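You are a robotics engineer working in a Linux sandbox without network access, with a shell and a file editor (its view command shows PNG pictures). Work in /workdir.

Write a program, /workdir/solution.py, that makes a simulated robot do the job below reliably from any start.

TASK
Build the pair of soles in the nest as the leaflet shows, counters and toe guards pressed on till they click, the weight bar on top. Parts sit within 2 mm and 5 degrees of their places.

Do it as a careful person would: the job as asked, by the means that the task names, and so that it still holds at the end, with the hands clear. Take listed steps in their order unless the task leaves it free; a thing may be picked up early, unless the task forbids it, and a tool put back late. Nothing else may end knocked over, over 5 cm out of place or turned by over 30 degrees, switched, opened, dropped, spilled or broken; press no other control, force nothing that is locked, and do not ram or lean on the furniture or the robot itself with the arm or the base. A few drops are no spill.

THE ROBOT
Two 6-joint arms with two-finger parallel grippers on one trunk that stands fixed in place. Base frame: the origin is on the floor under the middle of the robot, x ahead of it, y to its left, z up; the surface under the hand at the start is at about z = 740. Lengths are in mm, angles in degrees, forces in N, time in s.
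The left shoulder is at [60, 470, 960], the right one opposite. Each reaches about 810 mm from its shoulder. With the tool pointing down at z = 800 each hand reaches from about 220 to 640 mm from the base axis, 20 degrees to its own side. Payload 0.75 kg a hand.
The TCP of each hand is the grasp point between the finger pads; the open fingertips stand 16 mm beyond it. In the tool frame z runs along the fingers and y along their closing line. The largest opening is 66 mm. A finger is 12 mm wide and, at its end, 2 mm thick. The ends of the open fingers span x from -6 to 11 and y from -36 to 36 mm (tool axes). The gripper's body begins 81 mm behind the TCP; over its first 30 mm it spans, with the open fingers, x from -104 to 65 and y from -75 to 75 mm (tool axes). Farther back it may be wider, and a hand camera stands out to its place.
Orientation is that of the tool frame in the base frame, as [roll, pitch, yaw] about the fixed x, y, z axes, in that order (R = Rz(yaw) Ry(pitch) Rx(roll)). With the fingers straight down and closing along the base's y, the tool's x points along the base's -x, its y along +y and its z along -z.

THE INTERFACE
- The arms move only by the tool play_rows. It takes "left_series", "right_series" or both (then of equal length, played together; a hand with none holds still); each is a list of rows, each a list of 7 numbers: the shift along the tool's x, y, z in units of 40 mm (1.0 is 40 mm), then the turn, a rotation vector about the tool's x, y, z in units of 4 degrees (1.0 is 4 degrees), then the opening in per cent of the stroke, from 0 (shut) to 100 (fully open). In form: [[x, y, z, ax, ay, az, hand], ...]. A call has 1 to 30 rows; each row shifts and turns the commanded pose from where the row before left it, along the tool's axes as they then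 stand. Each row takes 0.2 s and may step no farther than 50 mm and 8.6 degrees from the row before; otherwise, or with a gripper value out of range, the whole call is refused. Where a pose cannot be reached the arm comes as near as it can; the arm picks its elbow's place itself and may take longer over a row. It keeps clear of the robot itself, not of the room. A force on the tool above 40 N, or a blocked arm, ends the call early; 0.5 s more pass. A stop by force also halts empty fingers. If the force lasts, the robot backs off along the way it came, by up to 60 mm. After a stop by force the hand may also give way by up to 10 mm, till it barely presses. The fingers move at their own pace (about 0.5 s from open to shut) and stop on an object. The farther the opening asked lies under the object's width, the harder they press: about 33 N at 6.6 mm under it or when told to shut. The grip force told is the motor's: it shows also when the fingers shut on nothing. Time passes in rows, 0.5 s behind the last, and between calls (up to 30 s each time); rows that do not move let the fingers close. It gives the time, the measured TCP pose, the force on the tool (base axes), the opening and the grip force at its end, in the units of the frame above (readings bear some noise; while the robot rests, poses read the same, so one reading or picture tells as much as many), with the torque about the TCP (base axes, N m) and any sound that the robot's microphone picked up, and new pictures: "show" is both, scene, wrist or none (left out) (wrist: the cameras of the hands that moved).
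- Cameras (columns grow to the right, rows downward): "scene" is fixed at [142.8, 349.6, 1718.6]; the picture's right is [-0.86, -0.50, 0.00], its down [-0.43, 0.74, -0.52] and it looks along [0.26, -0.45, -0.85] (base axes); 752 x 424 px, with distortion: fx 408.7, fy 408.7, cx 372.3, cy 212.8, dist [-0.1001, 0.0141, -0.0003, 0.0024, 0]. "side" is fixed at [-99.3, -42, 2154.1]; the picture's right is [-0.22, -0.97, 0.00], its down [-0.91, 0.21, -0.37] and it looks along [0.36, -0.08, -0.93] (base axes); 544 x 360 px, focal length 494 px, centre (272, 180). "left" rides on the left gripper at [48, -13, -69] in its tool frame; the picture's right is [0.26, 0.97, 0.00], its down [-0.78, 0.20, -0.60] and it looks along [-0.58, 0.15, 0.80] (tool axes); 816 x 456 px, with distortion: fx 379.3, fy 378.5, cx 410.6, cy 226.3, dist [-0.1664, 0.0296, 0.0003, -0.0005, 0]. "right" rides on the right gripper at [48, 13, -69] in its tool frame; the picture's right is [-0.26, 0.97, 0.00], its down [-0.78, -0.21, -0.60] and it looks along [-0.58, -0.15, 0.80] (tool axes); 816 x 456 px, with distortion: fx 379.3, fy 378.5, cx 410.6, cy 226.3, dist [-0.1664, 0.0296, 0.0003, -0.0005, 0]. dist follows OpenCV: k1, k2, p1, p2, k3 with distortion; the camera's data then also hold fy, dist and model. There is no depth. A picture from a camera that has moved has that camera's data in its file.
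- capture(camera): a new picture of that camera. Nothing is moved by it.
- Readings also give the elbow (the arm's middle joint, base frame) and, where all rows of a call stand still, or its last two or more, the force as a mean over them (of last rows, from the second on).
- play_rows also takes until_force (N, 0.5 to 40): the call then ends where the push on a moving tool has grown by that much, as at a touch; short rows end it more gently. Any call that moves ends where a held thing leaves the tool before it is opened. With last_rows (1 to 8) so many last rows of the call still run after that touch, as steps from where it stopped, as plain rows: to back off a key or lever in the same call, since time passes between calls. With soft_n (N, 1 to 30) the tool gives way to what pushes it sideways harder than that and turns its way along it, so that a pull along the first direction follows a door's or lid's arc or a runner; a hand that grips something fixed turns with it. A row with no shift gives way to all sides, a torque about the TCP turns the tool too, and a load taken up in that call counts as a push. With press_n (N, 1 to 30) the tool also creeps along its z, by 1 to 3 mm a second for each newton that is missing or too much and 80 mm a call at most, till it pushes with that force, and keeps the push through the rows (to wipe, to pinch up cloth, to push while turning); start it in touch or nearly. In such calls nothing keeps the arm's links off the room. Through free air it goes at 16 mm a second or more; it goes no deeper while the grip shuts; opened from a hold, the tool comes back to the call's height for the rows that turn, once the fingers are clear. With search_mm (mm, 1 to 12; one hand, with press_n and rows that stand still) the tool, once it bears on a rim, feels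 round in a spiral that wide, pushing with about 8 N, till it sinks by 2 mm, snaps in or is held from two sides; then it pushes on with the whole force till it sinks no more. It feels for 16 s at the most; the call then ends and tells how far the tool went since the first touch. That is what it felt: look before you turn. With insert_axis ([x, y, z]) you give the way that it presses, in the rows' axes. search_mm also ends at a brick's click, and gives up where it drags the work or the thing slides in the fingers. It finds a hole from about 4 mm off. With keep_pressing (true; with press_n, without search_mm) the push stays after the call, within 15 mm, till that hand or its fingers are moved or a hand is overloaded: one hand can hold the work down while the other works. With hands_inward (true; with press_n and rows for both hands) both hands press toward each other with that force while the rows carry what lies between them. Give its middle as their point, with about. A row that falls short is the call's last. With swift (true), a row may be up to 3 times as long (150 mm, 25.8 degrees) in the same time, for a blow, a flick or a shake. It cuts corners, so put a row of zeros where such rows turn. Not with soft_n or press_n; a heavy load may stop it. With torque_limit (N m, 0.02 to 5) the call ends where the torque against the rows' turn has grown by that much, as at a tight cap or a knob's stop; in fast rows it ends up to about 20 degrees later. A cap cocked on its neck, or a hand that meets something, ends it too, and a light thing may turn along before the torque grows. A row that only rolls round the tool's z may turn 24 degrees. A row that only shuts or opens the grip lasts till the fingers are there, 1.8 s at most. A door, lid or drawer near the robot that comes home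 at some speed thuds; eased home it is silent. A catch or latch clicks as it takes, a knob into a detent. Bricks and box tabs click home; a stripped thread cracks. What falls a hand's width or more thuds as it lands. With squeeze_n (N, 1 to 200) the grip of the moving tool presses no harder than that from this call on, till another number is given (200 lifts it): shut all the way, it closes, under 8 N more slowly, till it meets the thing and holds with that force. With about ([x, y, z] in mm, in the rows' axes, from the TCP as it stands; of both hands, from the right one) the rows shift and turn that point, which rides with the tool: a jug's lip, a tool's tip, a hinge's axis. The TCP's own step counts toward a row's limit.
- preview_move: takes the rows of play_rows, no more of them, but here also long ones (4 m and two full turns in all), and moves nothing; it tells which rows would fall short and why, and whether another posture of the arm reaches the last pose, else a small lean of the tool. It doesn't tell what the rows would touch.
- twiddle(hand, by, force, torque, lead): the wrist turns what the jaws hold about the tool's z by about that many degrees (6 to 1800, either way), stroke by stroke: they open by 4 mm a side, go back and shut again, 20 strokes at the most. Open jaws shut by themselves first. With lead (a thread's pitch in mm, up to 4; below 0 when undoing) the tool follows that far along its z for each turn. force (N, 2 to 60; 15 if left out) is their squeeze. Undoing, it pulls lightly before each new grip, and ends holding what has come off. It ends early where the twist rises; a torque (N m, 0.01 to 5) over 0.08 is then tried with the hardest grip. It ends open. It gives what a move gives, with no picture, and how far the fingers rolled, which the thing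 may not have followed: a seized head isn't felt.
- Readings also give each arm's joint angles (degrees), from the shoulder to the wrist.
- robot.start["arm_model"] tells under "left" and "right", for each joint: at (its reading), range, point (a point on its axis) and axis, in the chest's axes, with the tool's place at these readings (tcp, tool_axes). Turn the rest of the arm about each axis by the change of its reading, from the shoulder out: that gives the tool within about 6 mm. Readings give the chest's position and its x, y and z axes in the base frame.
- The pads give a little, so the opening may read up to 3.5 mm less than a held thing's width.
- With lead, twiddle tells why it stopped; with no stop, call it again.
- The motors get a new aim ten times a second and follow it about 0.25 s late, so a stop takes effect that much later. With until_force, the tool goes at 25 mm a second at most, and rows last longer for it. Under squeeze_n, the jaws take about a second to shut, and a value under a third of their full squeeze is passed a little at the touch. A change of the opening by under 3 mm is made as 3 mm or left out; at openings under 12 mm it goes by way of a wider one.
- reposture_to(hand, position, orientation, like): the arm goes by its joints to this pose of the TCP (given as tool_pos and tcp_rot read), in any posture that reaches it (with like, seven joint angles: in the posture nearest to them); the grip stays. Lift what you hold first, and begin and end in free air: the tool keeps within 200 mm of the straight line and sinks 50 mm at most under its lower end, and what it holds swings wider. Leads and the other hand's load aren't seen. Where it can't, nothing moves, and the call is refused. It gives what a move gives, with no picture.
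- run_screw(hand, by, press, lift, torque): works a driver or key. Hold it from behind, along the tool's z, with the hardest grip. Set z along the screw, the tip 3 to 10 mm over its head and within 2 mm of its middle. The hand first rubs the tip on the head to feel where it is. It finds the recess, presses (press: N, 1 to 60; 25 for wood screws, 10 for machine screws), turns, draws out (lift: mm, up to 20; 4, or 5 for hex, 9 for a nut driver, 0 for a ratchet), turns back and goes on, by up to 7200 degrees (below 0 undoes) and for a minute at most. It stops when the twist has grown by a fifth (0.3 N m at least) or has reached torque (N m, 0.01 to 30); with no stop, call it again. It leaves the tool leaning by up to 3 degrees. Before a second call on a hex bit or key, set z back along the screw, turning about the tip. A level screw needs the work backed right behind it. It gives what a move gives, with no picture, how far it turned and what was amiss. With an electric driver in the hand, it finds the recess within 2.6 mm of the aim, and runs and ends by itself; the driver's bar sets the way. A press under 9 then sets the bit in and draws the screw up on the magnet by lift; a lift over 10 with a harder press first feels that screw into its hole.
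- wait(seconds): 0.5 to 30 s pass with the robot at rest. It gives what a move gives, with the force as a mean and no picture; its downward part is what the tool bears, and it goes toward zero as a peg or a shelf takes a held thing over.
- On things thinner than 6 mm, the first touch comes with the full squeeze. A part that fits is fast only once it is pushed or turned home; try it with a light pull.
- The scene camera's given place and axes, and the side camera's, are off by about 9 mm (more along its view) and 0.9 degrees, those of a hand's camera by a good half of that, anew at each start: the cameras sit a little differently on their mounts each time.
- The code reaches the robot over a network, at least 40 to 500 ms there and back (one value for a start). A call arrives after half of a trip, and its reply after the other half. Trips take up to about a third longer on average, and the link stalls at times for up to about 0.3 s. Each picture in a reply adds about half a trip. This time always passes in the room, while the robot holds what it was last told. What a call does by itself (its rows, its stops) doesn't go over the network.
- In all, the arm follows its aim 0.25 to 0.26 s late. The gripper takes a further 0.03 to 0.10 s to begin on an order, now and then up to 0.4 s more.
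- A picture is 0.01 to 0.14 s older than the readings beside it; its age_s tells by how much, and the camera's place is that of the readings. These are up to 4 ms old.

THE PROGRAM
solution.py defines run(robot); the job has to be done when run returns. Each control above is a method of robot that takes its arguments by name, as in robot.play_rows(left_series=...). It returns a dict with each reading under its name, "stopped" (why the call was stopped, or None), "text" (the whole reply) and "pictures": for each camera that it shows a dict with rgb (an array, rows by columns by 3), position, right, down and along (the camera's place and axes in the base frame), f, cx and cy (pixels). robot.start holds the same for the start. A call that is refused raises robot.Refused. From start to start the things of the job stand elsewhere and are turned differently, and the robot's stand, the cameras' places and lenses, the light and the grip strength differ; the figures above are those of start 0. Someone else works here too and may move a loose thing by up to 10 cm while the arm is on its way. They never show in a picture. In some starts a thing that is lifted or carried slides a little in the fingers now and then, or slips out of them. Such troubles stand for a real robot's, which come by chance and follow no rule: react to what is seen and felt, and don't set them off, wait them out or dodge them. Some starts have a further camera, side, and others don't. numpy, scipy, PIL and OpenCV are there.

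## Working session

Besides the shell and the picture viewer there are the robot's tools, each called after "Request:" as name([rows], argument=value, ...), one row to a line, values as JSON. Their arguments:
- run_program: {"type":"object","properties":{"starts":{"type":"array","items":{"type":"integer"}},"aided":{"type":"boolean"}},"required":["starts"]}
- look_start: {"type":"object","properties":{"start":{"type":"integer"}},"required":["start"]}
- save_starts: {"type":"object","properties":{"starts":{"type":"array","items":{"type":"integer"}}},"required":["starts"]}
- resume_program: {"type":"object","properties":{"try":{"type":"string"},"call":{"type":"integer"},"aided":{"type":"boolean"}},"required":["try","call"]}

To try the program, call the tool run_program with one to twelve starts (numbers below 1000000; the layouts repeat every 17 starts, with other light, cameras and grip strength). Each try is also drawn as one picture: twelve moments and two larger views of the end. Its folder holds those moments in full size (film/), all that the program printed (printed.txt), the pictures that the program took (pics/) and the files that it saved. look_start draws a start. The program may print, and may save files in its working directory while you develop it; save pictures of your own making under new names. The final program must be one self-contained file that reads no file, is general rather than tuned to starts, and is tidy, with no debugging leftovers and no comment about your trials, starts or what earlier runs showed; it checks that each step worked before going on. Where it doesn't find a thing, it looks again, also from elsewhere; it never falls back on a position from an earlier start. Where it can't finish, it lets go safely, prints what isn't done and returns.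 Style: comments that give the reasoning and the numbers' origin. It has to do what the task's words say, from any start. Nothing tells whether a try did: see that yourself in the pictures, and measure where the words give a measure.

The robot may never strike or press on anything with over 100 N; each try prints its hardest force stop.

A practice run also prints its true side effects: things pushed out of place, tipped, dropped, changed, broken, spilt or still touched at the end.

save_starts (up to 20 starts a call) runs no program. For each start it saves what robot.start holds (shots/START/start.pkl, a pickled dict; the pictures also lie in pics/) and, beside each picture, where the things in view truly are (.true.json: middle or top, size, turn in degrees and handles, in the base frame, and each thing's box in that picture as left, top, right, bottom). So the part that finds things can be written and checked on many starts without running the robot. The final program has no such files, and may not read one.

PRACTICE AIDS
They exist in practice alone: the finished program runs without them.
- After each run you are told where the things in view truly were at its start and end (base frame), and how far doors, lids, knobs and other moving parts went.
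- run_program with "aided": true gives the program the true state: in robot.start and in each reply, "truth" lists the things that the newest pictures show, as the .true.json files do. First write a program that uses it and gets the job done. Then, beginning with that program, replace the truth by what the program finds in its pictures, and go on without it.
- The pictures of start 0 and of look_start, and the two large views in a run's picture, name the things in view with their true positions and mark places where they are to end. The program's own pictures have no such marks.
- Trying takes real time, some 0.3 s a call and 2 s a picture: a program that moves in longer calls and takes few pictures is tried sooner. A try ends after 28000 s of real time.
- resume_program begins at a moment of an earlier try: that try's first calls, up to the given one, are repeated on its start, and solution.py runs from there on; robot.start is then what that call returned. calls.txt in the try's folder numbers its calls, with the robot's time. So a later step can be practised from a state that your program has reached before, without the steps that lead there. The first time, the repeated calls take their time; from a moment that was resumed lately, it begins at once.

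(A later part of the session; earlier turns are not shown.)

```bash
cd /workdir && cat src/c_picture.py src/d_kin.py
```

```text
# ---------------------------------------------------------------- pictures

# Lens and nominal mount of the hand cameras, from the robot's data sheet.
LENS = np.array([[379.3, 0, 410.6], [0, 378.5, 226.3], [0, 0, 1]])
DISTORTION = np.array([-0.1664, 0.0296, 0.0003, -0.0005])
COLUMNS, ROWS = 816, 456

# Colours as (log red/green, log blue/green), with the grey table at zero.
CHROMA = {'tan': (0.41, -0.65), 'teal': (-0.5, -0.04), 'blue': (-0.21, 0.55),
          'orange': (0.70, -0.98), 'red': (1.14, -0.07), 'yellow': (0.21, -1.33)}
FINGER = 255  # the fingers' label in a drawing


def nominal_mount(side):
    y = SIDES[side]
    axes = np.array([[0.256 * y, -0.7758, -0.5766], [0.9667, 0.2053 * y, 0.1528 * y],
                     [0, -0.5966, 0.8025]])
    return frame(rotation(cv2.Rodrigues(axes)[0]), (47.8, -12.7 * y, -69.0))


def project(points):
    """Camera coordinates to pixels. Points far outside the view are held at its border."""
    depth = np.maximum(points[..., 2], 5)
    x, y = np.clip(points[..., 0] / depth, -2, 2), np.clip(points[..., 1] / depth, -1.3, 1.3)
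    k1, k2, p1, p2 = DISTORTION
    r2 = x * x + y * y
    gain = 1 + k1 * r2 + k2 * r2 * r2
    u = x * gain + 2 * p1 * x * y + p2 * (r2 + 2 * x * x)
    v = y * gain + 2 * p2 * x * y + p1 * (r2 + 2 * y * y)
    return np.stack([u, v], -1) * np.diag(LENS)[:2] + LENS[:2, 2]


def onto_level(camera, pixels, z):
    """Where the rays of these pixels meet the level z."""
    plain = cv2.undistortPointsIter(np.array(pixels, float).reshape(-1, 1, 2), LENS, DISTORTION,
                                    None, None, (3, 30, 1e-7)).reshape(-1, 2)
    rays = lift(plain, 1) @ camera[:3, :3].T
    return camera[:3, 3] + rays * ((z - camera[2, 3]) / np.minimum(rays[:, 2:], -0.02))


def in_view(pixels, margin=4):
    return ((pixels > margin) & (pixels < [COLUMNS - margin, ROWS - margin])).all(-1)


def at_pixels(image, pixels):
    index = np.clip(np.rint(pixels).astype(int), 0, [COLUMNS - 1, ROWS - 1])
    return image[index[..., 1], index[..., 0]]


def chroma_of(rgb):
    log = np.log(rgb + 6)  # the offset quiets the noise of dark pixels
    return log[..., ::2] - log[..., 1:2]


def likeness(rgb, look):
    """From 0 to 1, how near the colours are to a coloured look."""
    return np.clip(1.5 - 1.6 * norm(chroma_of(rgb) - CHROMA[look]) / norm(CHROMA[look]), 0, 1)


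def colour_of(look):
    red, blue = np.exp(CHROMA.get(look, (0, 0)))
    return np.array([red, 1, blue]) / norm([red, 1, blue])


def finger_corners(opening, back):
    """Corners (finger, corner, back, xyz) of the tapered fingers, back mm behind their tips."""
    back = np.asarray(back, float)
    inner, outer = opening / 2 - 0.1 + 0.1 * back, opening / 2 + 2.15 + 0.43 * back
    far, near = -1.2 - 0.362 * back, 8.6 + 0.203 * back
    return np.array([[np.c_[x, s * y, 16 - back] for x, y in
                      ((far, inner), (near, inner), (near, outer), (far, outer))] for s in (-1, 1)])


def profiles(image, pixels, normals, reach):
    """The image across each edge point, at half pixels."""
    steps = np.arange(-2 * reach, 2 * reach + 1) / 2
    grid = (pixels[:, None] + normals[:, None] * steps[:, None]).astype('f4')
    return steps, cv2.remap(image, grid[..., 0], grid[..., 1], cv2.INTER_LINEAR,
                            borderMode=cv2.BORDER_REPLICATE)


def best_steps(steps, rgb, weights, gate):
    """The place and strength of the likeliest edge in each profile, near ones preferred.

    An edge is a fall of the colours weighted by weights; gate says how likely it is the right one.
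    """
    steps, falls = steps[6:-6], (rgb[:, 5:-7] - rgb[:, 7:-5]) * weights
    slope, row, top = np.maximum(falls.sum(2), 0), np.arange(len(rgb)), len(steps) - 2
    k = (np.sqrt(slope) * gate * np.exp(-0.4 * (steps / steps[-1]) ** 2)).argmax(1).clip(1, top)
    for _ in range(3):
        k = np.clip(k + (slope[row, k + 1] > slope[row, k]) - (slope[row, k - 1] > slope[row, k]),
                    1, top)
    a, b, c = slope[row, k - 1], slope[row, k], slope[row, k + 1]
    peak = np.clip((a - c) / np.minimum(a - 2 * b + c, -1e-9), -1, 1) / 4
    # The lens blurs light, not grey values, so the bright side bleeds over by up to a pixel.
    ratio = np.log((rgb[row, k + 11] + 6) / (rgb[row, k + 1] + 6)).clip(-1.6, 1.6)
    bleed = 0.55 * np.average(ratio, 1, abs(falls[row, k]) + 1e-6)
    return steps[k] + peak + bleed, b * gate[row, k] * (b >= np.maximum(a, c))


def edge_weights(look, behind):
    """Weights of red, green and blue whose sum falls from a look to the one behind it."""
    if look in CHROMA:
        # Measured square to the background's colour, shadows on the background vanish.
        back = colour_of(behind if behind != look else 'table')
        own = colour_of(look) - back * (back @ colour_of(look))
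        return 2 * own / norm(own)
    if look == 'black' and behind in CHROMA:
        return -edge_weights(behind, 'table')
    return np.full(3, 0.57 if look == 'white' else -0.57)


def edge_cues(rgb, shape, backgrounds):
    """The weights and the gate that pick out a shape's edges in profiles that run outward."""
    look = shape.look
    table = {behind: edge_weights(look, behind) for behind in set(backgrounds)}
    weights = np.array([table[behind] for behind in backgrounds])[:, None]
    if look in CHROMA:
        alike = likeness(rgb, look)  # beyond a rim may lie the thing's own, darker side
        return weights, np.clip(2 * (alike[:, :-12] - alike[:, 12:] * (not shape.by_rims)) - 0.4, 0, 1)
    if look == 'steel':  # it may be brighter or darker than what is behind it
        weights = weights * np.sign((rgb[:, 7:-5] - rgb[:, 5:-7]).sum(2, keepdims=True))
    gate = np.clip(2 - norm(chroma_of(rgb[:, :-12])) / 0.2, 0, 1)
    if look == 'black':  # its edge is the first rise, though a recess's rim beyond may be stronger
        grey = rgb[:, :-12, 1] + 6
        risen = np.maximum.accumulate(grey / np.minimum.accumulate(grey, 1), 1)
        gate *= np.clip((1.35 - risen) / 0.15, 0, 1)
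    return weights, gate


class Edges:
    """Points of a shape paired with the picture's edges."""

    def __init__(self, points, pixels, normals, expected, reach):
        self.points, self.pixels, self.normals, self.expected = points, pixels, normals, expected
        self.scale = max(reach / 4, 0.7)  # misses beyond this many pixels count less and less

    def misses(self, seen):
        """Pixels by which the model, at this pose in the camera's frame, lies off the edges."""
        return ((project(apply(seen, self.points)) - self.pixels) * self.normals).sum(1)

    def hits(self, seen):
        """The number of points found where the model has them, to a pixel or a third of a mm."""
        close = np.maximum(1, LENS[0, 0] / 3 / norm(apply(seen, self.points)))
        miss = self.misses(seen)
        rim = np.clip(np.median(np.r_[miss, 0]), -0.6, 0.6)  # from the camera's own blur
        return int((abs(miss - rim) < close).sum())

    def evidence(self, seen):
        """Normal equations for a twist of the thing."""
        miss, scale = self.misses(seen), self.scale
        slope = np.stack([(self.misses(seen @ shift(*step)) - miss) * 100
                          for step in np.eye(3) / 100], 1)
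        # Blur and shadow make a thing look a little larger or smaller. That unknown rim of about
        # 0.4 px is solved for and dropped, lest it be taken for a change of distance.
        rows = np.c_[slope, np.cross(self.points, slope), np.ones(len(miss))]
        # Neighbouring points err alike, so many of them tell little more than a few dozen.
        weight = 1 / (1 + (miss / scale) ** 2) / (0.25 * scale ** 2 * (1 + len(miss) / 40))
        full, pull = rows.T @ (rows * weight[:, None]), rows.T @ (miss * weight)
        link = full[:6, 6] / (full[6, 6] + 1 / 0.4 ** 2)
        return full[:6, :6] - np.outer(link, full[6, :6]), pull[:6] - link * pull[6]


def white_balance(images):
    """The gains that turn the commonest colour, the table's, to grey."""
    pixels = np.vstack([rgb[::4, ::4].reshape(-1, 3) for rgb in images]).astype('f4')
    pixels = pixels[(pixels.min(1) > 50) & (pixels.max(1) < 240)]
    chroma = np.log(pixels[:, ::2] / pixels[:, 1:2])
    common = np.median(chroma, 0)
    for radius in (0.2, 0.1, 0.05, 0.05):
        common = np.median(chroma[norm(chroma - common) < radius], 0)
    return np.exp([-common[0], 0, -common[1]]).astype('f4')


def find_mount(side, opening, images):
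    """The camera's place on the hand, from the outline of the open fingers.

    In the median of several pictures the room blurs away and the fingers stay sharp.
    """
    image = cv2.GaussianBlur(np.median(images, 0).astype('f4'), (0, 0), 0.7)
    lines, outward = [], []
    for sign, finger in zip((-1, 1), finger_corners(opening, np.linspace(0, 36, 19))):
        lines += [finger[0, 1:], finger[2, 1:], np.linspace(*finger[:2, 0], 10)[1:-1]]
        outward += [(-1, 0, 0)] * 18 + [(1, sign, 0)] * 18 + [(0, 0, 1)] * 8
    points, along = np.vstack(lines), np.vstack([np.gradient(line, axis=0) for line in lines])

    def outline(seen):
        pixels = project(apply(seen, points))
        normals = (project(apply(seen, points + along / 100)) - pixels)[:, ::-1] * [1, -1]
        out = project(apply(seen, points + np.divide(outward, 100))) - pixels
        return pixels, normals * (np.sign((normals * out).sum(1)) / norm(normals))[:, None]

    nominal = inverse(nominal_mount(side))
    grid = np.mgrid[-12:13, -12:13, -26:27:2].reshape(3, -1).T  # some 4 times the mounts' scatter
    pixels, normals = project(apply(nominal, points) + grid[:, None]), outline(nominal)[1]
    log = np.log(image.mean(2) + 10)
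    contrast = at_pixels(log, pixels + 5 * normals) - at_pixels(log, pixels - 5 * normals)
    seen = shift(*grid[contrast.clip(-0.5, 0.8).sum(1).argmax()]) @ nominal
    prior = np.diag(spread(8, 0.35) ** -2)
    for reach in (12, 8, 5, 3, 3):
        pixels, normals = outline(seen)
        place, strength = best_steps(*profiles(image, pixels, normals, reach + 3), -0.57,
                                     np.ones((len(points), 4 * reach + 1)))
        found = (strength > 6) & in_view(pixels)
        edges = Edges(points[found], (pixels + normals * place[:, None])[found], normals[found],
                      len(points), reach)
        for _ in range(3):
            weight, pull = edges.evidence(seen)
            pull = pull + prior @ to_twist(inverse(nominal) @ seen)
            seen = seen @ from_twist(-np.linalg.solve(weight + prior, pull))
    return inverse(seen)


class Picture:
    """A hand camera's picture with the arm's readings at that moment."""

    def __init__(self, arm, rgb, joints, opening):
        self.side, self.mount, self.joints, self.opening = arm.side, arm.mount, joints, opening
        self.wobble, self.found, self.ignored = np.zeros(6), {}, set()
        self.fingers = np.zeros((ROWS, COLUMNS), 'u1')
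        for corners in finger_corners(self.opening, np.arange(0, 66, 4)):
            pixels = project(apply(inverse(self.mount), corners)).astype('i4')
            for k in range(pixels.shape[1] - 1):
                cv2.fillConvexPoly(self.fingers, cv2.convexHull(pixels[:, k:k + 2].reshape(-1, 2)),
                                   FINGER)
        self.fingers = cv2.dilate(self.fingers, np.ones((5, 5)))
        self.blind = self.fingers.copy()  # where it is no use searching for parts
        self.image = cv2.GaussianBlur((rgb * arm.balance).astype('f4'), (0, 0), 0.7)

    def table_grey(self):
        pixels = self.image[::8, ::8][self.fingers[::8, ::8] == 0]
        return np.percentile(np.r_[pixels[norm(chroma_of(pixels)) < 0.08, 1], 140], 65)

    def draw(self, camera, scene):
        """Labels of the scene's (thing, pose) pairs: twice their number from 1, plus 1 on top faces.

        The camera looks down, so painting the slices from low to high hides what is behind.
        """
        cuts = []
        for number, (thing, pose) in enumerate(scene, 1):
            seen = inverse(camera) @ pose
            pixels = project(apply(seen, thing.shape.cloud))
            if not in_view(pixels, -10).any() or seen[2, 3] < -thing.shape.radius:
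                continue
            pixels, first = np.rint(pixels * 8).astype('i4'), 0
            for z, contours, top in thing.shape.slices:
                ends = first + np.cumsum([0] + [len(c) for c in contours])
                cuts.append((pose[2, 3] + z, 2 * number + int(top),
                             [pixels[a:b] for a, b in zip(ends, ends[1:])]))
                first = ends[-1]
        labels = np.zeros((ROWS, COLUMNS), 'u1')
        for _, label, polygons in sorted(cuts, key=lambda cut: cut[0]):
            cv2.fillPoly(labels, polygons, label, shift=3)
        return labels | self.fingers

    def edges(self, camera, scene, labels, index, reach):
        """Looks for one thing's visible edges within reach pixels of where the scene has them."""
        shape, seen, number = scene[index][0].shape, inverse(camera) @ scene[index][1], index + 1
        points = apply(seen, shape.edge)
        pixels = project(points)
        along = project(points + shape.along @ seen[:3, :3].T / 100) - pixels
        normals = along[..., ::-1] * [1, -1] / (norm(along)[..., None] + 1e-12)
        sides = [at_pixels(labels, pixels + normals * step) for step in (-1.9, 1.9)]
        own = [(s == 2 * number + 1) if shape.by_rims else (s // 2 == number) for s in sides]
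        normals *= (own[0] * 1 - own[1])[..., None]
        beyond = np.einsum('nkc,nkjc->nkj', normals, pixels[:, None] - pixels[:, :, None]).max(2)
        inside, outside = (at_pixels(labels, pixels + normals * step) for step in (-3.5, 3.5))
        # Far or grazing views of an edge, and edges next to a finger, are left out.
        keep = ((own[0] != own[1]) & (beyond < 0.05) & in_view(pixels) & (norm(points) < 520)
                & (-points @ camera[2, :3] > 0.42 * norm(points))
                & (inside != FINGER) & (outside != FINGER))
        looks = np.array(['table'] + [thing.shape.look for thing, _ in scene] + [''] * FINGER)
        if shape.look == 'black':  # its top is the plate's grey; only its sides stand out there
            keep &= (looks[outside // 2] != 'plate') | (shape.edge[..., 2] == 0)
        keep &= keep.cumsum(1) <= 1 + (shape.edge.shape[1] > 2)
        if not keep.any():
            return Edges(np.zeros((0, 3)), np.zeros((0, 2)), np.zeros((0, 2)), 0, reach)
        pixels, normals = pixels[keep], normals[keep]
        steps, rgb = profiles(self.image, pixels, normals, reach + 3)
        place, strength = best_steps(steps, rgb, *edge_cues(rgb, shape, looks[outside[keep] // 2]))
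        pixels = pixels + normals * place[:, None]
        found = (strength > 4) & (at_pixels(self.fingers, pixels) == 0)
        return Edges(shape.edge[keep][found], pixels[found], normals[found], len(found), reach)


# ---------------------------------------------------------------- kinematics

def read_pose(reply, side):
    roll, pitch, yaw = np.radians(reply[side + '_tcp_rot'])
    turn = rotation([0, 0, yaw]) @ rotation([0, pitch, 0]) @ rotation([roll, 0, 0])
    return frame(turn, reply[side + '_tool_pos'])


def about_y(angle):
    c, s = np.cos(angle), np.sin(angle)
    return np.array([[c, 0, s], [0, 1, 0], [-s, 0, c]])


def about_z(angle):
    c, s = np.cos(angle), np.sin(angle)
    return np.array([[c, -s, 0], [s, c, 0], [0, 0, 1]])


class Linkage:
    """An arm as its motors read it: waist, shoulder, elbow and a wrist of three meeting axes."""

    def __init__(self, start, side):
        model = start['arm_model'][side]
        points = np.array(model['point'])
        upper = points[3] - points[1]
        self.shoulder = points[1] + start['chest position']
        self.upper, self.fore = norm(upper), norm(points[5] - points[3])
        self.hand = norm(model['tcp'] - points[5])
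        # The upper arm is cranked, and leans by that much where the shoulder reads zero.
        rise = points[5] - points[3]
        self.crank = (np.arccos(rise[2] / self.fore) - np.arccos(upper @ rise / self.upper / self.fore)
                      - model['at'][1] * DEG)
        self.low, self.high = np.radians(model['range'])[[0, 1, 3, 4, 5, 6]].T
        self.low[4] = 8 * DEG  # a straight wrist could flip over, unseen in the tool's pose

    def elbow_and_wrist(self, q):
        waist = about_z(q[0])
        elbow = self.shoulder + self.upper * waist @ about_y(q[1] + self.crank)[:, 2]
        return elbow, elbow + self.fore * waist @ about_y(q[1] + q[2])[:, 2]

    def pose(self, q):
        turn = about_z(q[0]) @ about_y(q[1] + q[2]) @ about_z(q[3]) @ about_y(q[4]) @ about_z(q[5])
        return frame(turn, self.elbow_and_wrist(q)[1] + self.hand * turn[:, 2])

    def solve(self, pose):
        """The joints for a pose, with the elbow up and the wrist bent down; None out of reach."""
        x, y, z = pose[:3, 3] - self.hand * pose[:3, 2] - self.shoulder
        cosine = (x * x + y * y + z * z - self.upper ** 2 - self.fore ** 2) / (
            2 * self.upper * self.fore)
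        if abs(cosine) > 1:
            return None
        bend = np.arccos(cosine)
        rise = np.arctan2(np.hypot(x, y), z) - np.arctan2(self.fore * np.sin(bend),
                                                          self.upper + self.fore * cosine)
        waist = np.arctan2(y, x)
        rest = (about_z(waist) @ about_y(rise + bend)).T @ pose[:3, :3]
        return np.array([waist, rise - self.crank, bend + self.crank,
                         np.arctan2(rest[1, 2], rest[0, 2]), np.arccos(np.clip(rest[2, 2], -1, 1)),
                         np.arctan2(rest[2, 1], -rest[2, 0])])


class Calibration:
    """How the true hand differs from the readings: a twist of the arm's base, zero errors of
    joints 2 to 5, and a twist of the hand. Those of joints 1 and 6 are part of the twists."""

    SPREAD = np.r_[spread((8, 8, 3), (0.4, 0.4, 1.5)), np.array([0.5, 0.5, 3, 2]) * DEG,
                   spread((0.7, 0.7, 1), (0.25, 0.25, 4))]

    def __init__(self, linkage):
        self.linkage, self.value, self.prior = linkage, np.zeros(16), np.zeros(16)

    def parts(self, value):
        shoulder = self.linkage.shoulder
        return (shift(*shoulder) @ from_twist(value[:6]) @ shift(*-shoulder),
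                np.r_[0, value[6:10], 0], from_twist(value[10:]))

    def hand(self, joints, change=0.0):
        base, zero, tool = self.parts(self.value + change)
        return base @ self.linkage.pose(joints + zero) @ tool

    def joints(self, hand):
        base, zero, tool = self.parts(self.value)
        joints = self.linkage.solve(inverse(base) @ hand @ inverse(tool))
        return None if joints is None else wrap(joints - zero)

    def slopes(self, joints):
        back = inverse(self.hand(joints))
        return np.array([to_twist(back @ self.hand(joints, d)) for d in np.eye(16) / 1e4]).T * 1e4

    def offset(self):
        return self.value - self.prior

    def correct(self, step):
        self.value = self.value + step
```

```bash
cd /workdir && cat src/e_map.py src/f_arm.py
```

```text
# ---------------------------------------------------------------- the map

class Thing:
    """A thing and its estimated pose: value is in the room, or in the hand while it is held."""

    def __init__(self, name, pose=np.eye(4)):
        self.name, self.shape = name, SHAPES[name]
        self.kind = name.removeprefix('left ').removeprefix('right ')
        self.foot = name.split()[0] if name != self.kind else None
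        self.value = self.prior = pose
        self.holder = self.grasp = None  # the arm that holds it, and how
        self.tried = []  # the (arm, grasp) pairs used on it so far
        self.clicked = self.tamped = False  # since it was last taken

    @property
    def freedom(self):
        """Scales the deviations of its pose: a round thing's yaw can't be seen, and is held still."""
        return np.r_[np.ones(5), 1 if period_of(self.kind) > 1 else 0.01]

    @property
    def pose(self):
        return self.holder.hand @ self.value if self.holder else self.value

    def offset(self):
        return to_twist(inverse(self.prior) @ self.value)

    def correct(self, step):
        self.value = self.value @ from_twist(step)


class Map:
    """Both arms' calibrations and all things' poses, estimated together from picture edges.

    It is a Kalman filter whose update is iterated: fit() moves the values to suit some pictures
    and the priors, commit() makes the result the new priors.
    """

    WOBBLE = spread(0.3, 0.08)  # what the calibration leaves unexplained in a single picture

    def __init__(self, calibrations):
        self.calibrations, self.things, self.slots = calibrations, [], {}
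        self.covariance = self.posterior = np.zeros((0, 0))
        for calibration in calibrations.values():
            self.reset(calibration, Calibration.SPREAD)

    def reset(self, node, deviation):
        """Forgets what is known of a node but its value, which is now known to this deviation."""
        if node not in self.slots:
            self.slots[node] = len(self.covariance) + np.arange(len(deviation))
            self.covariance = np.pad(self.covariance, (0, len(deviation)))
        slot = self.slots[node]
        self.covariance[slot] = self.covariance[:, slot] = 0
        self.covariance[slot, slot] = deviation ** 2
        node.prior = node.value

    def loosen(self, thing, deviation):
        self.covariance[self.slots[thing], self.slots[thing]] += (deviation * thing.freedom) ** 2

    def put(self, thing, value, deviation, holder=None):
        if thing not in self.things:
            self.things.append(thing)
        thing.value, thing.holder, thing.shape = value, holder, SHAPES[thing.name]
        self.reset(thing, deviation * thing.freedom)

    def forget(self, thing):
        thing.value, thing.holder, thing.shape = thing.pose, None, SHAPES[thing.name]
        if thing in self.things:
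            self.things.remove(thing)
        self.reset(thing, spread(1, 1))

    def hand(self, picture):
        return self.calibrations[picture.side].hand(picture.joints) @ from_twist(picture.wobble)

    def camera(self, picture):
        return self.hand(picture) @ picture.mount

    def cameras(self, pictures):
        return [self.camera(picture) for picture in pictures]

    def seen(self, picture, thing):
        """The thing's pose in the camera's frame."""
        if thing.holder and thing.holder.side == picture.side:
            return inverse(picture.mount) @ thing.value
        return inverse(self.camera(picture)) @ thing.pose

    def match(self, picture, reach, only=None):
        """Pairs things with edges. reach is in pixels, one number or a function of the thing."""
        camera = self.camera(picture)
        scene = [(thing, camera @ self.seen(picture, thing)) for thing in self.things]
        labels = picture.draw(camera, scene)
        for number, (thing, _) in enumerate(scene):
            if (only is None or thing in only) and thing not in picture.ignored:
                pixels = reach(thing) if callable(reach) else reach
                picture.found[thing] = picture.edges(camera, scene, labels, number, pixels)

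    def step(self, pictures):
        """One Gauss-Newton step on all values and on each picture's wobble."""
        size = len(self.covariance)
        matrix = np.zeros((size + 6 * len(pictures),) * 2)
        matrix[:size, :size] = np.linalg.inv(self.covariance)
        offsets = np.concatenate([node.offset() for node in self.slots])
        vector = np.r_[matrix[:size, :size] @ offsets,
                       np.concatenate([p.wobble / self.WOBBLE ** 2 for p in pictures])]
        for k, picture in enumerate(pictures):
            calibration, own = self.calibrations[picture.side], size + 6 * k + np.arange(6)
            matrix[own, own] += self.WOBBLE ** -2
            of_hand = np.c_[calibration.slopes(picture.joints), np.eye(6)]
            for thing, edges in picture.found.items():
                if len(edges.points) < 6 or thing in picture.ignored:
                    continue
                seen, slopes, slot = self.seen(picture, thing), np.eye(6), self.slots[thing]
                if not thing.holder:
                    slopes = np.c_[slopes, -adjoint(inverse(picture.mount @ seen)) @ of_hand]
                    slot = np.r_[slot, self.slots[calibration], own]
                weight, pull = edges.evidence(seen)
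                matrix[np.ix_(slot, slot)] += slopes.T @ weight @ slopes
                vector[slot] += slopes.T @ pull
        posterior = np.linalg.inv(matrix)
        step = -posterior @ vector
        self.posterior = (posterior + posterior.T)[:size, :size] / 2
        for node, slot in self.slots.items():
            node.correct(step[slot])
        for picture, change in zip(pictures, step[size:].reshape(-1, 6)):
            picture.wobble = picture.wobble + change

    def fit(self, pictures, reaches, only=None):
        for reach in reaches:
            for picture in pictures:
                self.match(picture, reach, only)
            self.step(pictures)
            self.step(pictures)

    def commit(self):
        self.covariance = self.posterior.copy()
        for node in self.slots:
            node.prior = node.value

    def settle(self, thing, level):
        """Takes it as known that a thing lies flat on a level, which corrects the rest as well."""
        slot, pose = self.slots[thing][2:5], thing.pose
        off = to_twist(inverse(flat(*pose[:2, 3], level, yaw_of(pose))) @ pose)[2:5]
        gain = self.covariance[:, slot] @ np.linalg.inv(
            self.covariance[np.ix_(slot, slot)] + np.diag(spread(0.15, 0.05)[2:5] ** 2))
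        for node, own in self.slots.items():
            node.correct(-gain[own] @ off)
        self.posterior = self.covariance - gain @ self.covariance[slot]
        self.commit()

    def revert(self, pictures):
        for picture in pictures:
            picture.wobble = np.zeros(6)
        for node in self.slots:
            node.value = node.prior

    def support(self, pictures, thing):
        """How many of the thing's edge points the pictures confirm, and how many they should."""
        pairs = [(p.found[thing], self.seen(p, thing)) for p in pictures if thing in p.found]
        return sum(e.hits(seen) for e, seen in pairs), sum(e.expected for e, _ in pairs)


# ---------------------------------------------------------------- an arm

STROKE = 66.0
DOWN = np.diag([-1.0, 1, -1])
TIP = np.array([2.5, 0, 16])  # middle of the fingers' ends, in the tool's frame
# The gripper's body from the data sheet, and the camera that stands out of it.
BODY = np.vstack([np.mgrid[-104:65:7j, -75:75:7j, -111:-81:2j].reshape(3, -1).T,
                  np.mgrid[-45:45:3j, -45:45:3j, -200:-140:3j].reshape(3, -1).T,
                  [(x, y, z) for x, z in ((65, -56), (32, -81)) for y in (-35, 0, 35)]])
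# The corners of the gripper that the robot keeps off its own body, as preview_move shows.
HULL = np.array([(-104, 0, -81), (34, 0, -56), (34, 0, -81), (0, 75, -81), (0, -75, -81)]
                + [(x, sign * y, z) for x in (-10, 12) for sign in (-1, 1)
                   for y, z in ((36, 16), (40, -22), (48, -56))])


class Setback(Exception):
    """A step did not work out; the part is looked for and tried anew."""


def hand_pose(at, heading=0.0, pitch=0.0):
    """The hand with its fingers down, closing along a level line, and leaning about that line.

    At heading 0 the camera looks ahead, and a positive pitch points the fingers ahead too.
    """
    return frame(about_z(heading) @ DOWN @ about_y(-pitch), at)


def heading_of(hand):
    return np.arctan2(-hand[0, 1], hand[1, 1])


def raised(pose, height):
    return shift(z=height) @ pose


class Arm:
    """Moves one arm through poses of the map, and takes its pictures.

    Friction holds each joint still within a band round what it is sent. So a moving joint is sent
    ahead by half that band, and back into its middle at the end, lest it creep on. What is
    still left after a descent, mostly the sag, is kept as the joints' bias.
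    """

    # Measured per joint: the swing that frees it from sticking, how its stops then scatter,
    # and its spring in N mm per radian.
    SWING = np.array([0.65, 0, 1.0, 1.3, 1.3, 2.0]) * DEG
    SCATTER = np.array([0.09, 0, 0.17, 0.15, 0.18, 0.22]) * DEG
    SPRING = np.array([150, 245, 390, 63, 155, 10]) * 1000.0
    RISE = np.array([0, 0.8, 0, 0, 0, 0]) * DEG  # on the way up the shoulder needs that much more

    def __init__(self, robot, side):
        self.robot, self.side, self.linkage = robot, side, Linkage(robot.start, side)
        self.calibration = Calibration(self.linkage)
        self.mount, self.balance = nominal_mount(side), np.ones(3, 'f4')
        self.grip = STROKE  # the opening last asked for
        self.bias, self.usual_bias, self.wind = np.zeros((3, 6))
        self.snapped = False
        self.barred = []  # joints at which the arm fell short
        self.read(robot.start)
        self.aim = self.sent = self.joints
        self.command = self.reading

    def read(self, reply):
        self.reading, self.reply = read_pose(reply, self.side), reply
        self.joints = self.linkage.solve(self.reading)
        self.opening, self.squeeze = reply[self.side + '_width'], reply[self.side + '_grasp_force']
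        self.force = np.array(reply[self.side + '_force'])
        self.push = self.force[2]
        self.snapped |= 'heard: snap' in reply.get('text', '')

    def trust_reading(self, moved=True):
        """Takes the place where the free hand has come to rest as the one it was aimed at."""
        if self.push > 14:  # in free air, friction shows as up to 7 N
            raise Setback('the hand bears on something')
        self.aim, self.bias = self.joints, np.clip(self.sent - self.joints, -3 * DEG, 3 * DEG)
        self.usual_bias += 0.4 * moved * (self.bias - self.usual_bias)  # evens out the scatter

    @property
    def hand(self):
        return self.calibration.hand(self.joints)

    def bearing(self, hand):
        return np.arctan2(*(hand[:3, 3] - self.linkage.shoulder)[1::-1])

    def solve(self, hand, spare=8 * DEG):
        """The joints for a pose, or None unless each has some range to spare.

        A nearly straight elbow is avoided too, since the arm can't correct outward from there.
        """
        joints = self.calibration.joints(hand)
        if (joints is None or joints[2] - self.linkage.crank < min(5 * spare, 20 * DEG)
                or (joints < self.linkage.low + spare).any()
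                or (joints > self.linkage.high - spare).any()):
            return None
        hull, margin = apply(self.linkage.pose(joints), HULL), spare / DEG
        # The base stands behind x = 200 and below z = 832, a tapering pedestal under the shoulder.
        on_base = (hull[:, ::2] - margin < (200, 832)).all(1)
        on_pedestal = (norm(hull[:, :2] - self.linkage.shoulder[:2]) - margin
                       < np.interp(hull[:, 2], (850, 1000), (130, 75)))
        barred = spare > 2 * DEG and any(abs(joints - bad).max() < 8 * DEG for bad in self.barred)
        return None if barred or (on_base | on_pedestal).any() else joints

    def slopes(self, joints, points):
        """How these points of the hand move with each joint: (joint, point, xyz) in mm per radian."""
        here = apply(self.calibration.hand(joints), points)
        return np.array([apply(self.calibration.hand(joints + step), points) - here
                         for step in np.eye(6) / 1e4]) * 1e4

    def winding(self, force):
        """How far the joints must be sent past their place for the fingertips to bear a force."""
        return -self.slopes(self.joints, TIP[None])[:, 0] @ force / self.SPRING

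    def bear(self, load):
        """Winds the joints' springs up for a load of this many newtons in the hand."""
        change = self.winding((0, 0, -load)) - self.wind
        self.bias, self.usual_bias, self.wind = change + [self.bias, self.usual_bias, self.wind]

    def leverage(self, hand):
        """How far from the shoulder the hand and its load weigh: midway from wrist to TCP."""
        return norm((apply(hand, (0, 0, -self.linkage.hand / 2)) - self.linkage.shoulder)[:2])

    def between(self, start, end, pace):
        """Poses along a straight line, at most pace mm and 7.5 degrees apart.

        The hand turns the way round that the wrist's range allows, and a held part stays level.
        """
        first, last_ = (self.bearing(p) + wrap(heading_of(p) - self.bearing(p)) for p in (start, end))
        lean = about_z(-first) @ start[:3, :3]
        change = to_twist(frame(lean.T @ about_z(-last_) @ end[:3, :3]))[3:]
        way = end[:3, 3] - start[:3, 3]
        count = int(max(norm(way) / pace, np.hypot(last_ - first, norm(change)) / (7.5 * DEG))) + 1
        return [frame(about_z(first + t * (last_ - first)) @ lean @ rotation(t * change),
                      start[:3, 3] + t * way) for t in np.arange(1, count + 1) / count]

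    def line(self, hands, pace=36):
        """Poses from the present aim through these ones."""
        corners = [self.calibration.hand(self.aim), *hands]
        return [pose for a, b in zip(corners, corners[1:]) for pose in self.between(a, b, pace)]

    def band(self, joints):
        """Half the band of each joint, as measured; the shoulder's grows with the arm's leverage."""
        wrist = self.linkage.elbow_and_wrist(joints)[1] - self.linkage.shoulder
        shoulder = np.interp(norm(wrist[:2]), (250, 600), (0.45, 1.0))
        return np.array([0.14, shoulder, 0.27, 0.19, 0.3, 0.28]) * DEG

    def send(self, targets, grip=None, show=False, **options):
        """Sends the joints through these targets, a row or more each."""
        self.grip = self.grip if grip is None else grip
        rows = []
        for self.sent in targets:
            goal = self.linkage.pose(self.sent)
            whole = to_twist(inverse(self.command) @ goal)
            for left in range(int(max(norm(whole[:3]) / 49, norm(whole[3:]) / (8.5 * DEG))) + 1, 0, -1):
                step = to_twist(inverse(self.command) @ goal) / left
                self.command = self.command @ from_twist(step)
                step = step / spread(40, 4) * (abs(step) > 1e-9)
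                rows.append([*map(float, step), min(100.0, float(100 * self.grip / STROKE))])
        for first in range(0, len(rows), 30):
            pictured = {'show': 'wrist'} if show and first + 30 >= len(rows) else {}
            self.read(self.robot.play_rows(**{self.side + '_series': rows[first:first + 30]},
                                           **pictured, **options))
            short = 'out of reach' in self.reply['text']
            if short or self.reply['stopped']:
                self.barred += [self.joints] * short
                self.aim = self.sent = self.joints  # the robot now commands the measured pose
                self.command = self.reading
                raise Setback(self.reply['stopped'] or 'the arm fell short')

    def drive(self, aims, **options):
        """Takes the joints through these angles, and leaves them at rest."""
        ways = np.clip(np.diff([self.aim, *aims], axis=0) / (0.1 * DEG), -1, 1)
        targets = [aim + self.bias + (self.band(aim) + self.RISE * (way < 0)) * way
                   for aim, way in zip(aims, ways)]
        self.send([*targets, targets[-1], aims[-1] + self.bias], **options)
        self.aim = aims[-1]

    def play(self, hands, **options):
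        aims = [self.solve(hand, 0.0) for hand in hands]
        if any(aim is None for aim in aims):
            raise Setback('a pose is out of reach')
        self.drive(aims, **options)

    def set_grip(self, opening, **options):
        self.send([self.sent], opening, **options)

    def move(self, *hands, **options):
        """Moves through free air."""
        self.play(self.line(hands), **options)

    def land(self, *hands, drop=20, **options):
        """Moves through free air, and comes down on the last pose from drop mm above it."""
        self.bias = self.usual_bias.copy()
        self.play(self.line([*hands[:-1], raised(hands[-1], drop)])
                  + [raised(hands[-1], drop * share) for share in (0.8, 0.45, 0.15, 0)], **options)
        self.trust_reading()

    def lower(self, goal, **options):
        """Comes straight down from a landing, 4 mm a row."""
        self.play(self.line([goal], 4), **options)

    def dip(self, level):
        """Lowers the TCP to a level by the shoulder alone, which adds no sideways scatter.

        Gives whether it got there. 4 mm sent and not gone are a push of some 5 N.
        """
        slope = self.slopes(self.joints, np.zeros((1, 3)))[1, 0, 2]
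        left = self.hand[2, 3] - level + 4
        while left > 0.1 and self.hand[2, 3] > level + 0.6:
            step = min(max(0.85 * (self.hand[2, 3] - level), 1.2), left)
            self.drive([self.aim - np.eye(6)[1] * step / slope])
            left -= step
            note('   dip', self.hand[2, 3] - level, self.push)
        return self.hand[2, 3] <= level + 0.6

    def true_up(self, goal, points, height, tolerance, dip=0.0):
        """Brings these points of the hand over where the goal has them, height mm up, give or take 2.

        A landing scatters by a mm or two, and a joint that is sent a small step either sticks or
        jumps. So a joint is swung back and forth instead, anew until it stops well, and the
        others are left alone, since each one that moves adds its scatter. The aim allows for
        the slant of a dip by that many mm that is to follow. Gives whether the hand had to move.
        """
        wanted = apply(raised(goal, height), points)
        for attempt in range(20):
            error, slopes = wanted - apply(self.hand, points), self.slopes(self.joints, points)
            slant = (dip > 0) * slopes[1] * [1, 1, 0] / -slopes[1, :, 2].mean()  # per mm of dip
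            low, uneven = error[:, 2].max(), np.ptp(error[:, 2])
            error = (error - slant * (dip - low)) * [1, 1, 0]
            miss = norm(error).max()
            note('   servo', error.mean(0)[:2], miss, -low, uneven)
            if abs(low) > 2 or uneven > 4 or miss > 4 + norm(points - points.mean(0)).max() / 50:
                self.land(raised(goal, height), drop=12)
            elif miss < tolerance + 0.03 * attempt:
                return attempt > 0
            else:
                change = self.fewest_joints(slopes, error + [0, 0, low])
                swung = change != 0
                target = np.where(swung, self.joints + change + self.usual_bias, self.sent)
                edge = target + swung * self.band(self.joints)
                self.send([edge - self.SWING * swung, edge, edge, target])
                self.trust_reading(swung)
        raise Setback('the hand does not settle')

    def fewest_joints(self, slopes, error):
        """The change of those few joints that leave the least error, their own scatter included."""
        slopes, error = (slopes * [1, 1, 0.25]).reshape(6, -1).T, error * [1, 1, 0.25]  # height matters less
        options = []
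        for count in (1, 2, 3):
            for chosen in map(list, itertools.combinations((0, 2, 3, 4, 5), count)):
                # A hand that tilts by a degree counts like an error of 0.3 mm.
                rows = np.vstack([slopes[:, chosen], np.eye(count) * 17 * len(error) ** 0.5])
                wanted = np.r_[error.ravel(), np.zeros(count)]
                change = np.zeros(6)
                change[chosen] = np.linalg.lstsq(rows, wanted, rcond=None)[0]
                options.append((((rows @ change[chosen] - wanted) ** 2).sum()
                                + ((slopes * self.SCATTER)[:, chosen] ** 2).sum() / 2, change))
        return min(options, key=lambda option: option[0])[1]

    def press(self, pivot, axis):
        """Bears down ever harder, then also tips about an axis, till something snaps; and eases off."""
        tipped = shift(*pivot) @ frame(rotation(axis * DEG)) @ shift(*-pivot) @ self.hand
        start, turn, down = self.aim + self.bias, self.calibration.joints(tipped) - self.joints, 10
        for degrees in (0, 0, 1.5, 3, 4.5, 6, 7):
            down += 4 * (norm(self.force) < 27 and down < 30)  # the robot stops at 40 N
            self.send([start + degrees * turn + self.winding((0, 0, down))] * 2)
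            note('   press', degrees, down, self.force, self.hand[:3, 3], to_twist(inverse(tipped) @ self.hand)[3:] / DEG, self.snapped)
            if self.snapped:
                break
        self.aim = self.joints
        self.send([(self.sent + self.aim + self.bias) / 2, self.aim + self.bias])

    def snapshot(self):
        """The newest picture with the readings that go with it."""
        pictures = self.reply.get('pictures') or {}
        if self.side not in pictures:
            pictures = self.robot.capture(camera=self.side)['pictures']
        return pictures[self.side]['rgb'], self.joints, self.opening
```

```bash
cd /workdir && cat src/g_find.py src/h_room.py
```

```text
# ---------------------------------------------------------------- finding things

def relief(cue, valid, soft, blur=2.5):
    """From -1 to 1, how the cue stands out from its near surroundings."""
    around = cv2.GaussianBlur(cue * valid, (0, 0), blur) / (cv2.GaussianBlur(valid, (0, 0), blur) + 1e-6)
    return np.tanh((cue - around) / soft) * valid


def shank_coloured(rgb, picture):
    """A shank is 0.4 times as bright as the table, and more where it glints; cloth is far darker."""
    grey = rgb[..., 1] / picture.table_grey()
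    return (grey > 0.2) & (grey < 0.72) & (norm(chroma_of(rgb)) < 0.17)


def from_above(image, picture, camera, cells, level):
    """An image's values at these cells of a level, and where the picture shows them well."""
    points = apply(inverse(camera), lift(cells.reshape(-1, 2), level)).reshape(len(cells), -1, 3)
    pixels = project(points).astype('f4')
    valid = (in_view(pixels) & (at_pixels(picture.blind, pixels) == 0)
             & (norm(points) < 2.1 * (camera[2, 3] - level)))
    return cv2.remap(image, pixels[..., 0], pixels[..., 1], cv2.INTER_LINEAR), valid.astype('f4')


def outline_peaks(cue, cells, thing, contours, level, count, fitting=None):
    """(score, pose) where a thing's outline correlates best with a cue seen from above."""
    step = cells[0, 1, 0] - cells[0, 0, 0]
    half = int(thing.shape.radius / step) + 7
    best, best_yaw = np.zeros_like(cue), np.zeros_like(cue)
    for yaw in np.arange(0, period_of(thing.kind), 2 * step / thing.shape.radius):
        mask = np.zeros((8 * half + 4,) * 2, 'u1')
        polygons = [np.rint((c @ about_z(-yaw)[:2, :2] / step + half) * 4 + 1.5).astype('i4')
                    for c in contours]
        if thing.shape.look == 'steel':
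            cv2.polylines(mask, polygons, True, 255, 7)
        else:
            cv2.fillPoly(mask, polygons, 255)
        mask = cv2.resize(mask, None, fx=0.25, fy=0.25, interpolation=cv2.INTER_AREA).astype('f4')
        template = mask - cv2.GaussianBlur(mask, (0, 0), 2.5)
        score = cv2.filter2D(cue, -1, template / abs(template).sum(), borderType=cv2.BORDER_CONSTANT)
        if fitting is not None:
            score *= cv2.filter2D(fitting, -1, mask / mask.sum()) > 0.6
        best_yaw[score > best] = yaw
        best = np.maximum(best, score)
    peaks = np.argwhere((best == cv2.dilate(best, np.ones((7, 7)))) & (best > 0.1))
    return [(best[peak], flat(*cells[peak], level, best_yaw[peak]))
            for peak in sorted(map(tuple, peaks), key=lambda peak: -best[peak])[:count]]


def candidates(picture, camera, thing, level):
    """Poses on a level at which one picture may show the thing."""
    shape, look = thing.shape, thing.shape.look
    step = np.clip(shape.radius / 20, 1.2, 3)
    z, contours, _ = shape.slices[len(shape.slices) // 3] if look == 'blue' else next(
        cut for cut in shape.slices if cut[2])
    cells = np.mgrid[:720:step, :720:step].transpose(2, 1, 0) + camera[:2, 3] + 200 * camera[:2, 2] - 360
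    rgb, valid = from_above(picture.image, picture, camera, cells, level + z)
    grey, wanted = np.log(rgb.mean(2) + 10), valid > 0
    if look in CHROMA:
        alike = likeness(rgb, look).astype('f4')
        cue, wanted = relief(alike, valid, 0.15), valid * alike > 0.6
    elif look == 'steel':  # it mirrors the light or the dark, so only its edges are sure
        cue = relief(np.minimum(np.hypot(*np.gradient(grey)), 0.06), cv2.erode(valid, None), 0.02)
    else:
        cue = relief((grey if look == 'white' else -grey) - 0.6 * norm(chroma_of(rgb)), valid, 0.08)
    if wanted.sum() < 30:
        return []
    near = tuple(slice(max(0, k.min() - 20), k.max() + 20) for k in wanted.nonzero())
    return [pose for score, pose in outline_peaks(cue[near], cells[near], thing, contours, level, 5)
            if score > 0.15]


def shank_candidates(views, thing, levels, known):
    """Poses at which the pictures, laid over each other on one of the levels, may show a shank.

    On the nest's plate only its sides stand out, and too faintly for any one picture.
    """
    cells = np.mgrid[-760:760:1.4, 180:780:1.4][::-1].transpose(1, 2, 0)  # the arms' reach
    sums = np.zeros((len(levels), *cells.shape[:2], 3), 'f4')
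    for picture, camera in views:
        # The outlines of known things and of black cloth would drown a faint shank.
        labels = picture.draw(camera, [(other, other.pose) for other in known])
        black = (picture.image[..., 1] < 0.2 * picture.table_grey()).astype('u1')
        labels[cv2.morphologyEx(black, cv2.MORPH_OPEN, np.ones((9, 9))) > 0] = 1
        valid = (cv2.morphologyEx(labels, cv2.MORPH_GRADIENT, np.ones((5, 5))) == 0).astype('f4')
        dark = -np.log(picture.image.mean(2) + 10) - 0.6 * norm(chroma_of(picture.image))
        for label in np.unique(labels):
            dark[labels == label] -= np.median(dark[labels == label])
        layers = np.dstack([relief(dark, valid, 0.08, 4), valid,
                            valid * shank_coloured(picture.image, picture)])
        near = tuple(slice(k.min(), k.max()) for k in (norm(cells - camera[:2, 3]) < 450).nonzero())
        for total, level in zip(sums, levels):
            values, shown = from_above(layers, picture, camera, cells[near], level)
            weight = (250 / norm(cells[near] - camera[:2, 3]).clip(250)) ** 2
            total[near] += values * (shown * weight)[..., None]
    on_plate = abs(at_cells(heights(known), cells) - PLATE) < 1  # searched apart, for it is so faint
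    return [pose for (cue, weight, fitting), level in zip(np.moveaxis(sums, 3, 1), levels)
            for place, count in [(1, 60)] + [(on_plate, 12)] * bool(abs(level - PLATE) < 1)
            for _, pose in outline_peaks(cue / (weight + 0.3), cells, thing, thing.shape.slices[0][1],
                                         level, count, place * (fitting + 0.01) / (weight + 0.01))]


class Sighting:
    """A thing fitted from a first guess to (picture, camera) pairs, among the things already known."""

    def __init__(self, views, thing, guess, deviation, known):
        self.pose, self.edges, self.hits, self.worth = guess, {}, 0, 0.0
        near = [(other, other.pose) for other in known if other is not thing and norm(
            other.pose[:2, 3] - guess[:2, 3]) < other.shape.radius + thing.shape.radius + 20]
        prior, size = np.diag((deviation * thing.freedom) ** -2), len(thing.shape.edge)
        for share in (1, 0.8, 0.6, 0.4, 0, 0):
            scene = [(thing, self.pose)] + near
            labels = [picture.draw(camera, scene) for picture, camera in views]
            for (picture, camera), drawn in zip(views, labels):
                reach = share * min(16, thing.shape.radius * 160 / norm((camera - guess)[:3, 3]))
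                self.edges[picture] = picture.edges(camera, scene, drawn, 0, max(3, round(reach)))
            if sum(len(edges.points) for edges in self.edges.values()) < 0.2 * size * len(views):
                return
            for _ in range(2):
                weight, pull = map(sum, zip(*(self.edges[picture].evidence(inverse(camera) @ self.pose)
                                              for picture, camera in views)))
                pull = pull + prior @ to_twist(inverse(guess) @ self.pose)
                self.pose = self.pose @ from_twist(-np.linalg.solve(weight + prior, pull))
        self.hits = sum(self.edges[picture].hits(inverse(camera) @ self.pose) for picture, camera in views)
        expected = sum(edges.expected for edges in self.edges.values())
        share = self.hits / max(expected, 0.6 * size * len(views))
        self.worth = share ** 4
        if thing.kind == 'shank':  # any two parallel edges make up two thirds of its outline
            self.worth = (len(views) - 0.5) * np.clip((share - 0.67) / 0.23, 0, 1)
            # It lies on nothing steeper, lengthwise and across, or higher than this.
            self.worth *= (abs(self.pose[2, :2]) < (0.5, 0.3)).all() and -5 < self.pose[2, 3] - TABLE < 40
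        if thing.kind in RECESS:
            self.worth *= np.median([self.face_fits(thing, picture, drawn == 3)
                                     for (picture, _), drawn in zip(views, labels)])

    @staticmethod
    def face_fits(thing, picture, top):
        """Nuts and prints can have a small part's outline, but not its even face."""
        face = picture.image[cv2.erode(top.astype('u1'), None) > 0]
        if not len(face) or (thing.kind == 'shank' and not shank_coloured(np.median(face, 0), picture)):
            return 0.0
        dark, bright = np.percentile(face.max(1), [15, 85])
        return np.clip((0.3 - np.log((bright + 10) / (dark + 10))) / 0.12, 0, 1)


def views_of(point, views, count=6):
    """The nearest of the views that show a point."""
    shown = []
    for picture, camera in views:
        seen = apply(inverse(camera), point)
        if in_view(project(seen), 20) and not at_pixels(picture.blind, project(seen)) and norm(seen) < 450:
            shown.append((norm(seen), (picture, camera)))
    return [view for _, view in sorted(shown, key=lambda pair: pair[0])[:count]]


def sightings(views, thing, above, known):
    """Groups of sightings that agree on a place, each with its best one first."""
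    if thing.kind == 'shank':  # it may lie on or against anything
        guesses = shank_candidates(views, thing, above + np.array([TABLE + 1, TABLE + 6, PLATE]), known)
        found = [Sighting(shown, thing, guess, spread((3, 3, 4), 15), known)
                 for guess in guesses if (shown := views_of(guess[:3, 3], views))]
    else:
        level = TABLE + above + {'nest': 8, 'insole': 10}.get(thing.kind, 0)
        # The nest comes before the arms' errors, of up to 6 degrees, are known.
        deviation = spread(8, 4) if thing.kind == 'nest' else spread(
            (5, 5, 3 + above / 3), (1.5 + above / 3,) * 2 + (10,))
        found = [Sighting([view], thing, guess, deviation, known)
                 for view in views for guess in candidates(*view, thing, level)]
    groups, period = [], period_of(thing.kind)
    for sighting in sorted(found, key=lambda s: -s.worth):
        if sighting.worth < 0.04:
            break
        group = next((g for g in groups if norm(g[0].pose[:2, 3] - sighting.pose[:2, 3])
                      < 12 + thing.shape.radius / 5), None)
        if group is None:
            groups.append([sighting])
        elif (abs(wrap(yaw_of(group[0].pose) - yaw_of(sighting.pose), period)) < 0.3
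              and not any(other.edges.keys() & sighting.edges.keys() for other in group)):
            group.append(sighting)
    return groups

# ---------------------------------------------------------------- free space

CELL = 2.0
CELLS = np.mgrid[100:900:CELL, -800:800:CELL].transpose(1, 2, 0)


def at_cells(grid, points):
    index = np.rint((points[..., :2] - CELLS[0, 0]) / CELL).astype(int)
    index = np.clip(index, 0, np.subtract(grid.shape, 1))
    return grid[index[..., 0], index[..., 1]]


def heights(things):
    """The height of these things over each cell of the table."""
    grid = np.full(CELLS.shape[:2], TABLE, 'f4')
    cuts = []
    for thing in things:
        for z, contours, _ in [(0, [thing.shape.outline[:, :2]], False), *thing.shape.slices]:
            contours = [apply(thing.pose, lift(c, z)) for c in contours]
            cuts.append((contours[0][:, 2].mean(), contours))
    for z, contours in sorted(cuts, key=lambda cut: cut[0]):
        polygons = [np.rint((c[:, 1::-1] - CELLS[0, 0, ::-1]) / CELL * 8).astype('i4')
                    for c in contours]
        cv2.fillPoly(grid, polygons, float(z), shift=3)
    return grid


def grown(grid, margin):
    size = 2 * round(margin / CELL) + 1
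    return cv2.dilate(grid, cv2.getStructuringElement(cv2.MORPH_ELLIPSE, (size, size)))


def finger_points(opening):
    corners = finger_corners(opening, [0, 3, 6, 10, 15, 20, 27, 35, 45, 60, 80])
    corners[..., 0] -= 2.3 * (corners[..., 0] < 0)  # the pads reach past the visible far edge
    return np.vstack([(corners + share * (np.roll(corners, 1, 1) - corners)).reshape(-1, 3)
                      for share in (0, 0.33, 0.67)])


def footprint(thing, pose):
    """Points all over the underside of a thing at a pose."""
    outline = thing.shape.outline
    shares = [1] if thing.kind in WALLS else np.linspace(0.05, 1, 8)
    return apply(pose, np.vstack([outline * share for share in shares]))


def gap(points, others):
    """The distance of each point from the nearest other one, seen from above."""
    return cKDTree(others[:, :2]).query(points[:, :2])[0]


class Leaflet:
    """The board behind the nest: A3 in a frame, leaning back by 31 degrees from its lower edge."""

    HALF, HEIGHT, LEAN = 215.0, 262.0, 0.6

    def __init__(self, pictures, cameras, nest_pose):
        # Its paper is warmer in colour than the table; the edges are where that contrast is best.
        warmth = [np.clip(chroma_of(picture.image) @ [1, -1], 0, 0.2) for picture in pictures]

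        def contrast(pose, points, inward):
            total = 0
            for picture, camera, image in zip(pictures, cameras, warmth):
                pair = project(apply(inverse(camera) @ pose, [points + inward, points - inward]))
                seen = (in_view(pair) & (at_pixels(picture.fingers, pair) == 0)).all(0)
                total += [1, -1] @ at_pixels(image, pair) @ seen
            return total

        foot = np.linspace((0, -150, 0), (0, 150, 0), 30)
        ahead = nest_pose @ shift(z=TABLE - POCKET_FLOOR)
        self.pose = max((ahead @ flat(x, 0, 0, yaw * DEG) for x in range(180, 380, 3)
                         for yaw in range(-12, 13, 2)), key=lambda p: contrast(p, foot, [6, 0, 0]))
        side = np.outer(np.linspace(5, 150, 20), [self.LEAN, 0, 1])
        out = np.repeat([(0, 1, 0), (0, -1, 0)], 20, 0)
        self.pose = max((self.pose @ shift(y=y) for y in range(-120, 121, 3)), key=lambda p: contrast(
            p, np.vstack([side, side]) + self.HALF * out, -5 * out))

    def blot_out(self, picture, camera):
        """Keeps the search off the printed parts, which begin 20 mm up the board."""
        corners = [(self.LEAN * z, self.HALF * y, z) for y, z in (
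            (1, 20), (-1, 20), (-1, self.HEIGHT), (1, self.HEIGHT), (1, 20))]
        border = np.vstack([np.linspace(a, b, 20) for a, b in zip(corners, corners[1:])])
        border = apply(inverse(camera) @ self.pose, border)
        if border[:, 2].max() > 50:
            cv2.fillPoly(picture.blind, [project(border[border[:, 2] > 50]).astype('i4')], 255)

    def touches(self, points, margin):
        x, y, z = apply(inverse(self.pose), points).T
        return bool(((abs(y) < self.HALF + margin) & (z < self.HEIGHT + margin)
                     & (x > self.LEAN * z - margin) & (x < self.LEAN * self.HEIGHT + 40)).any())
```

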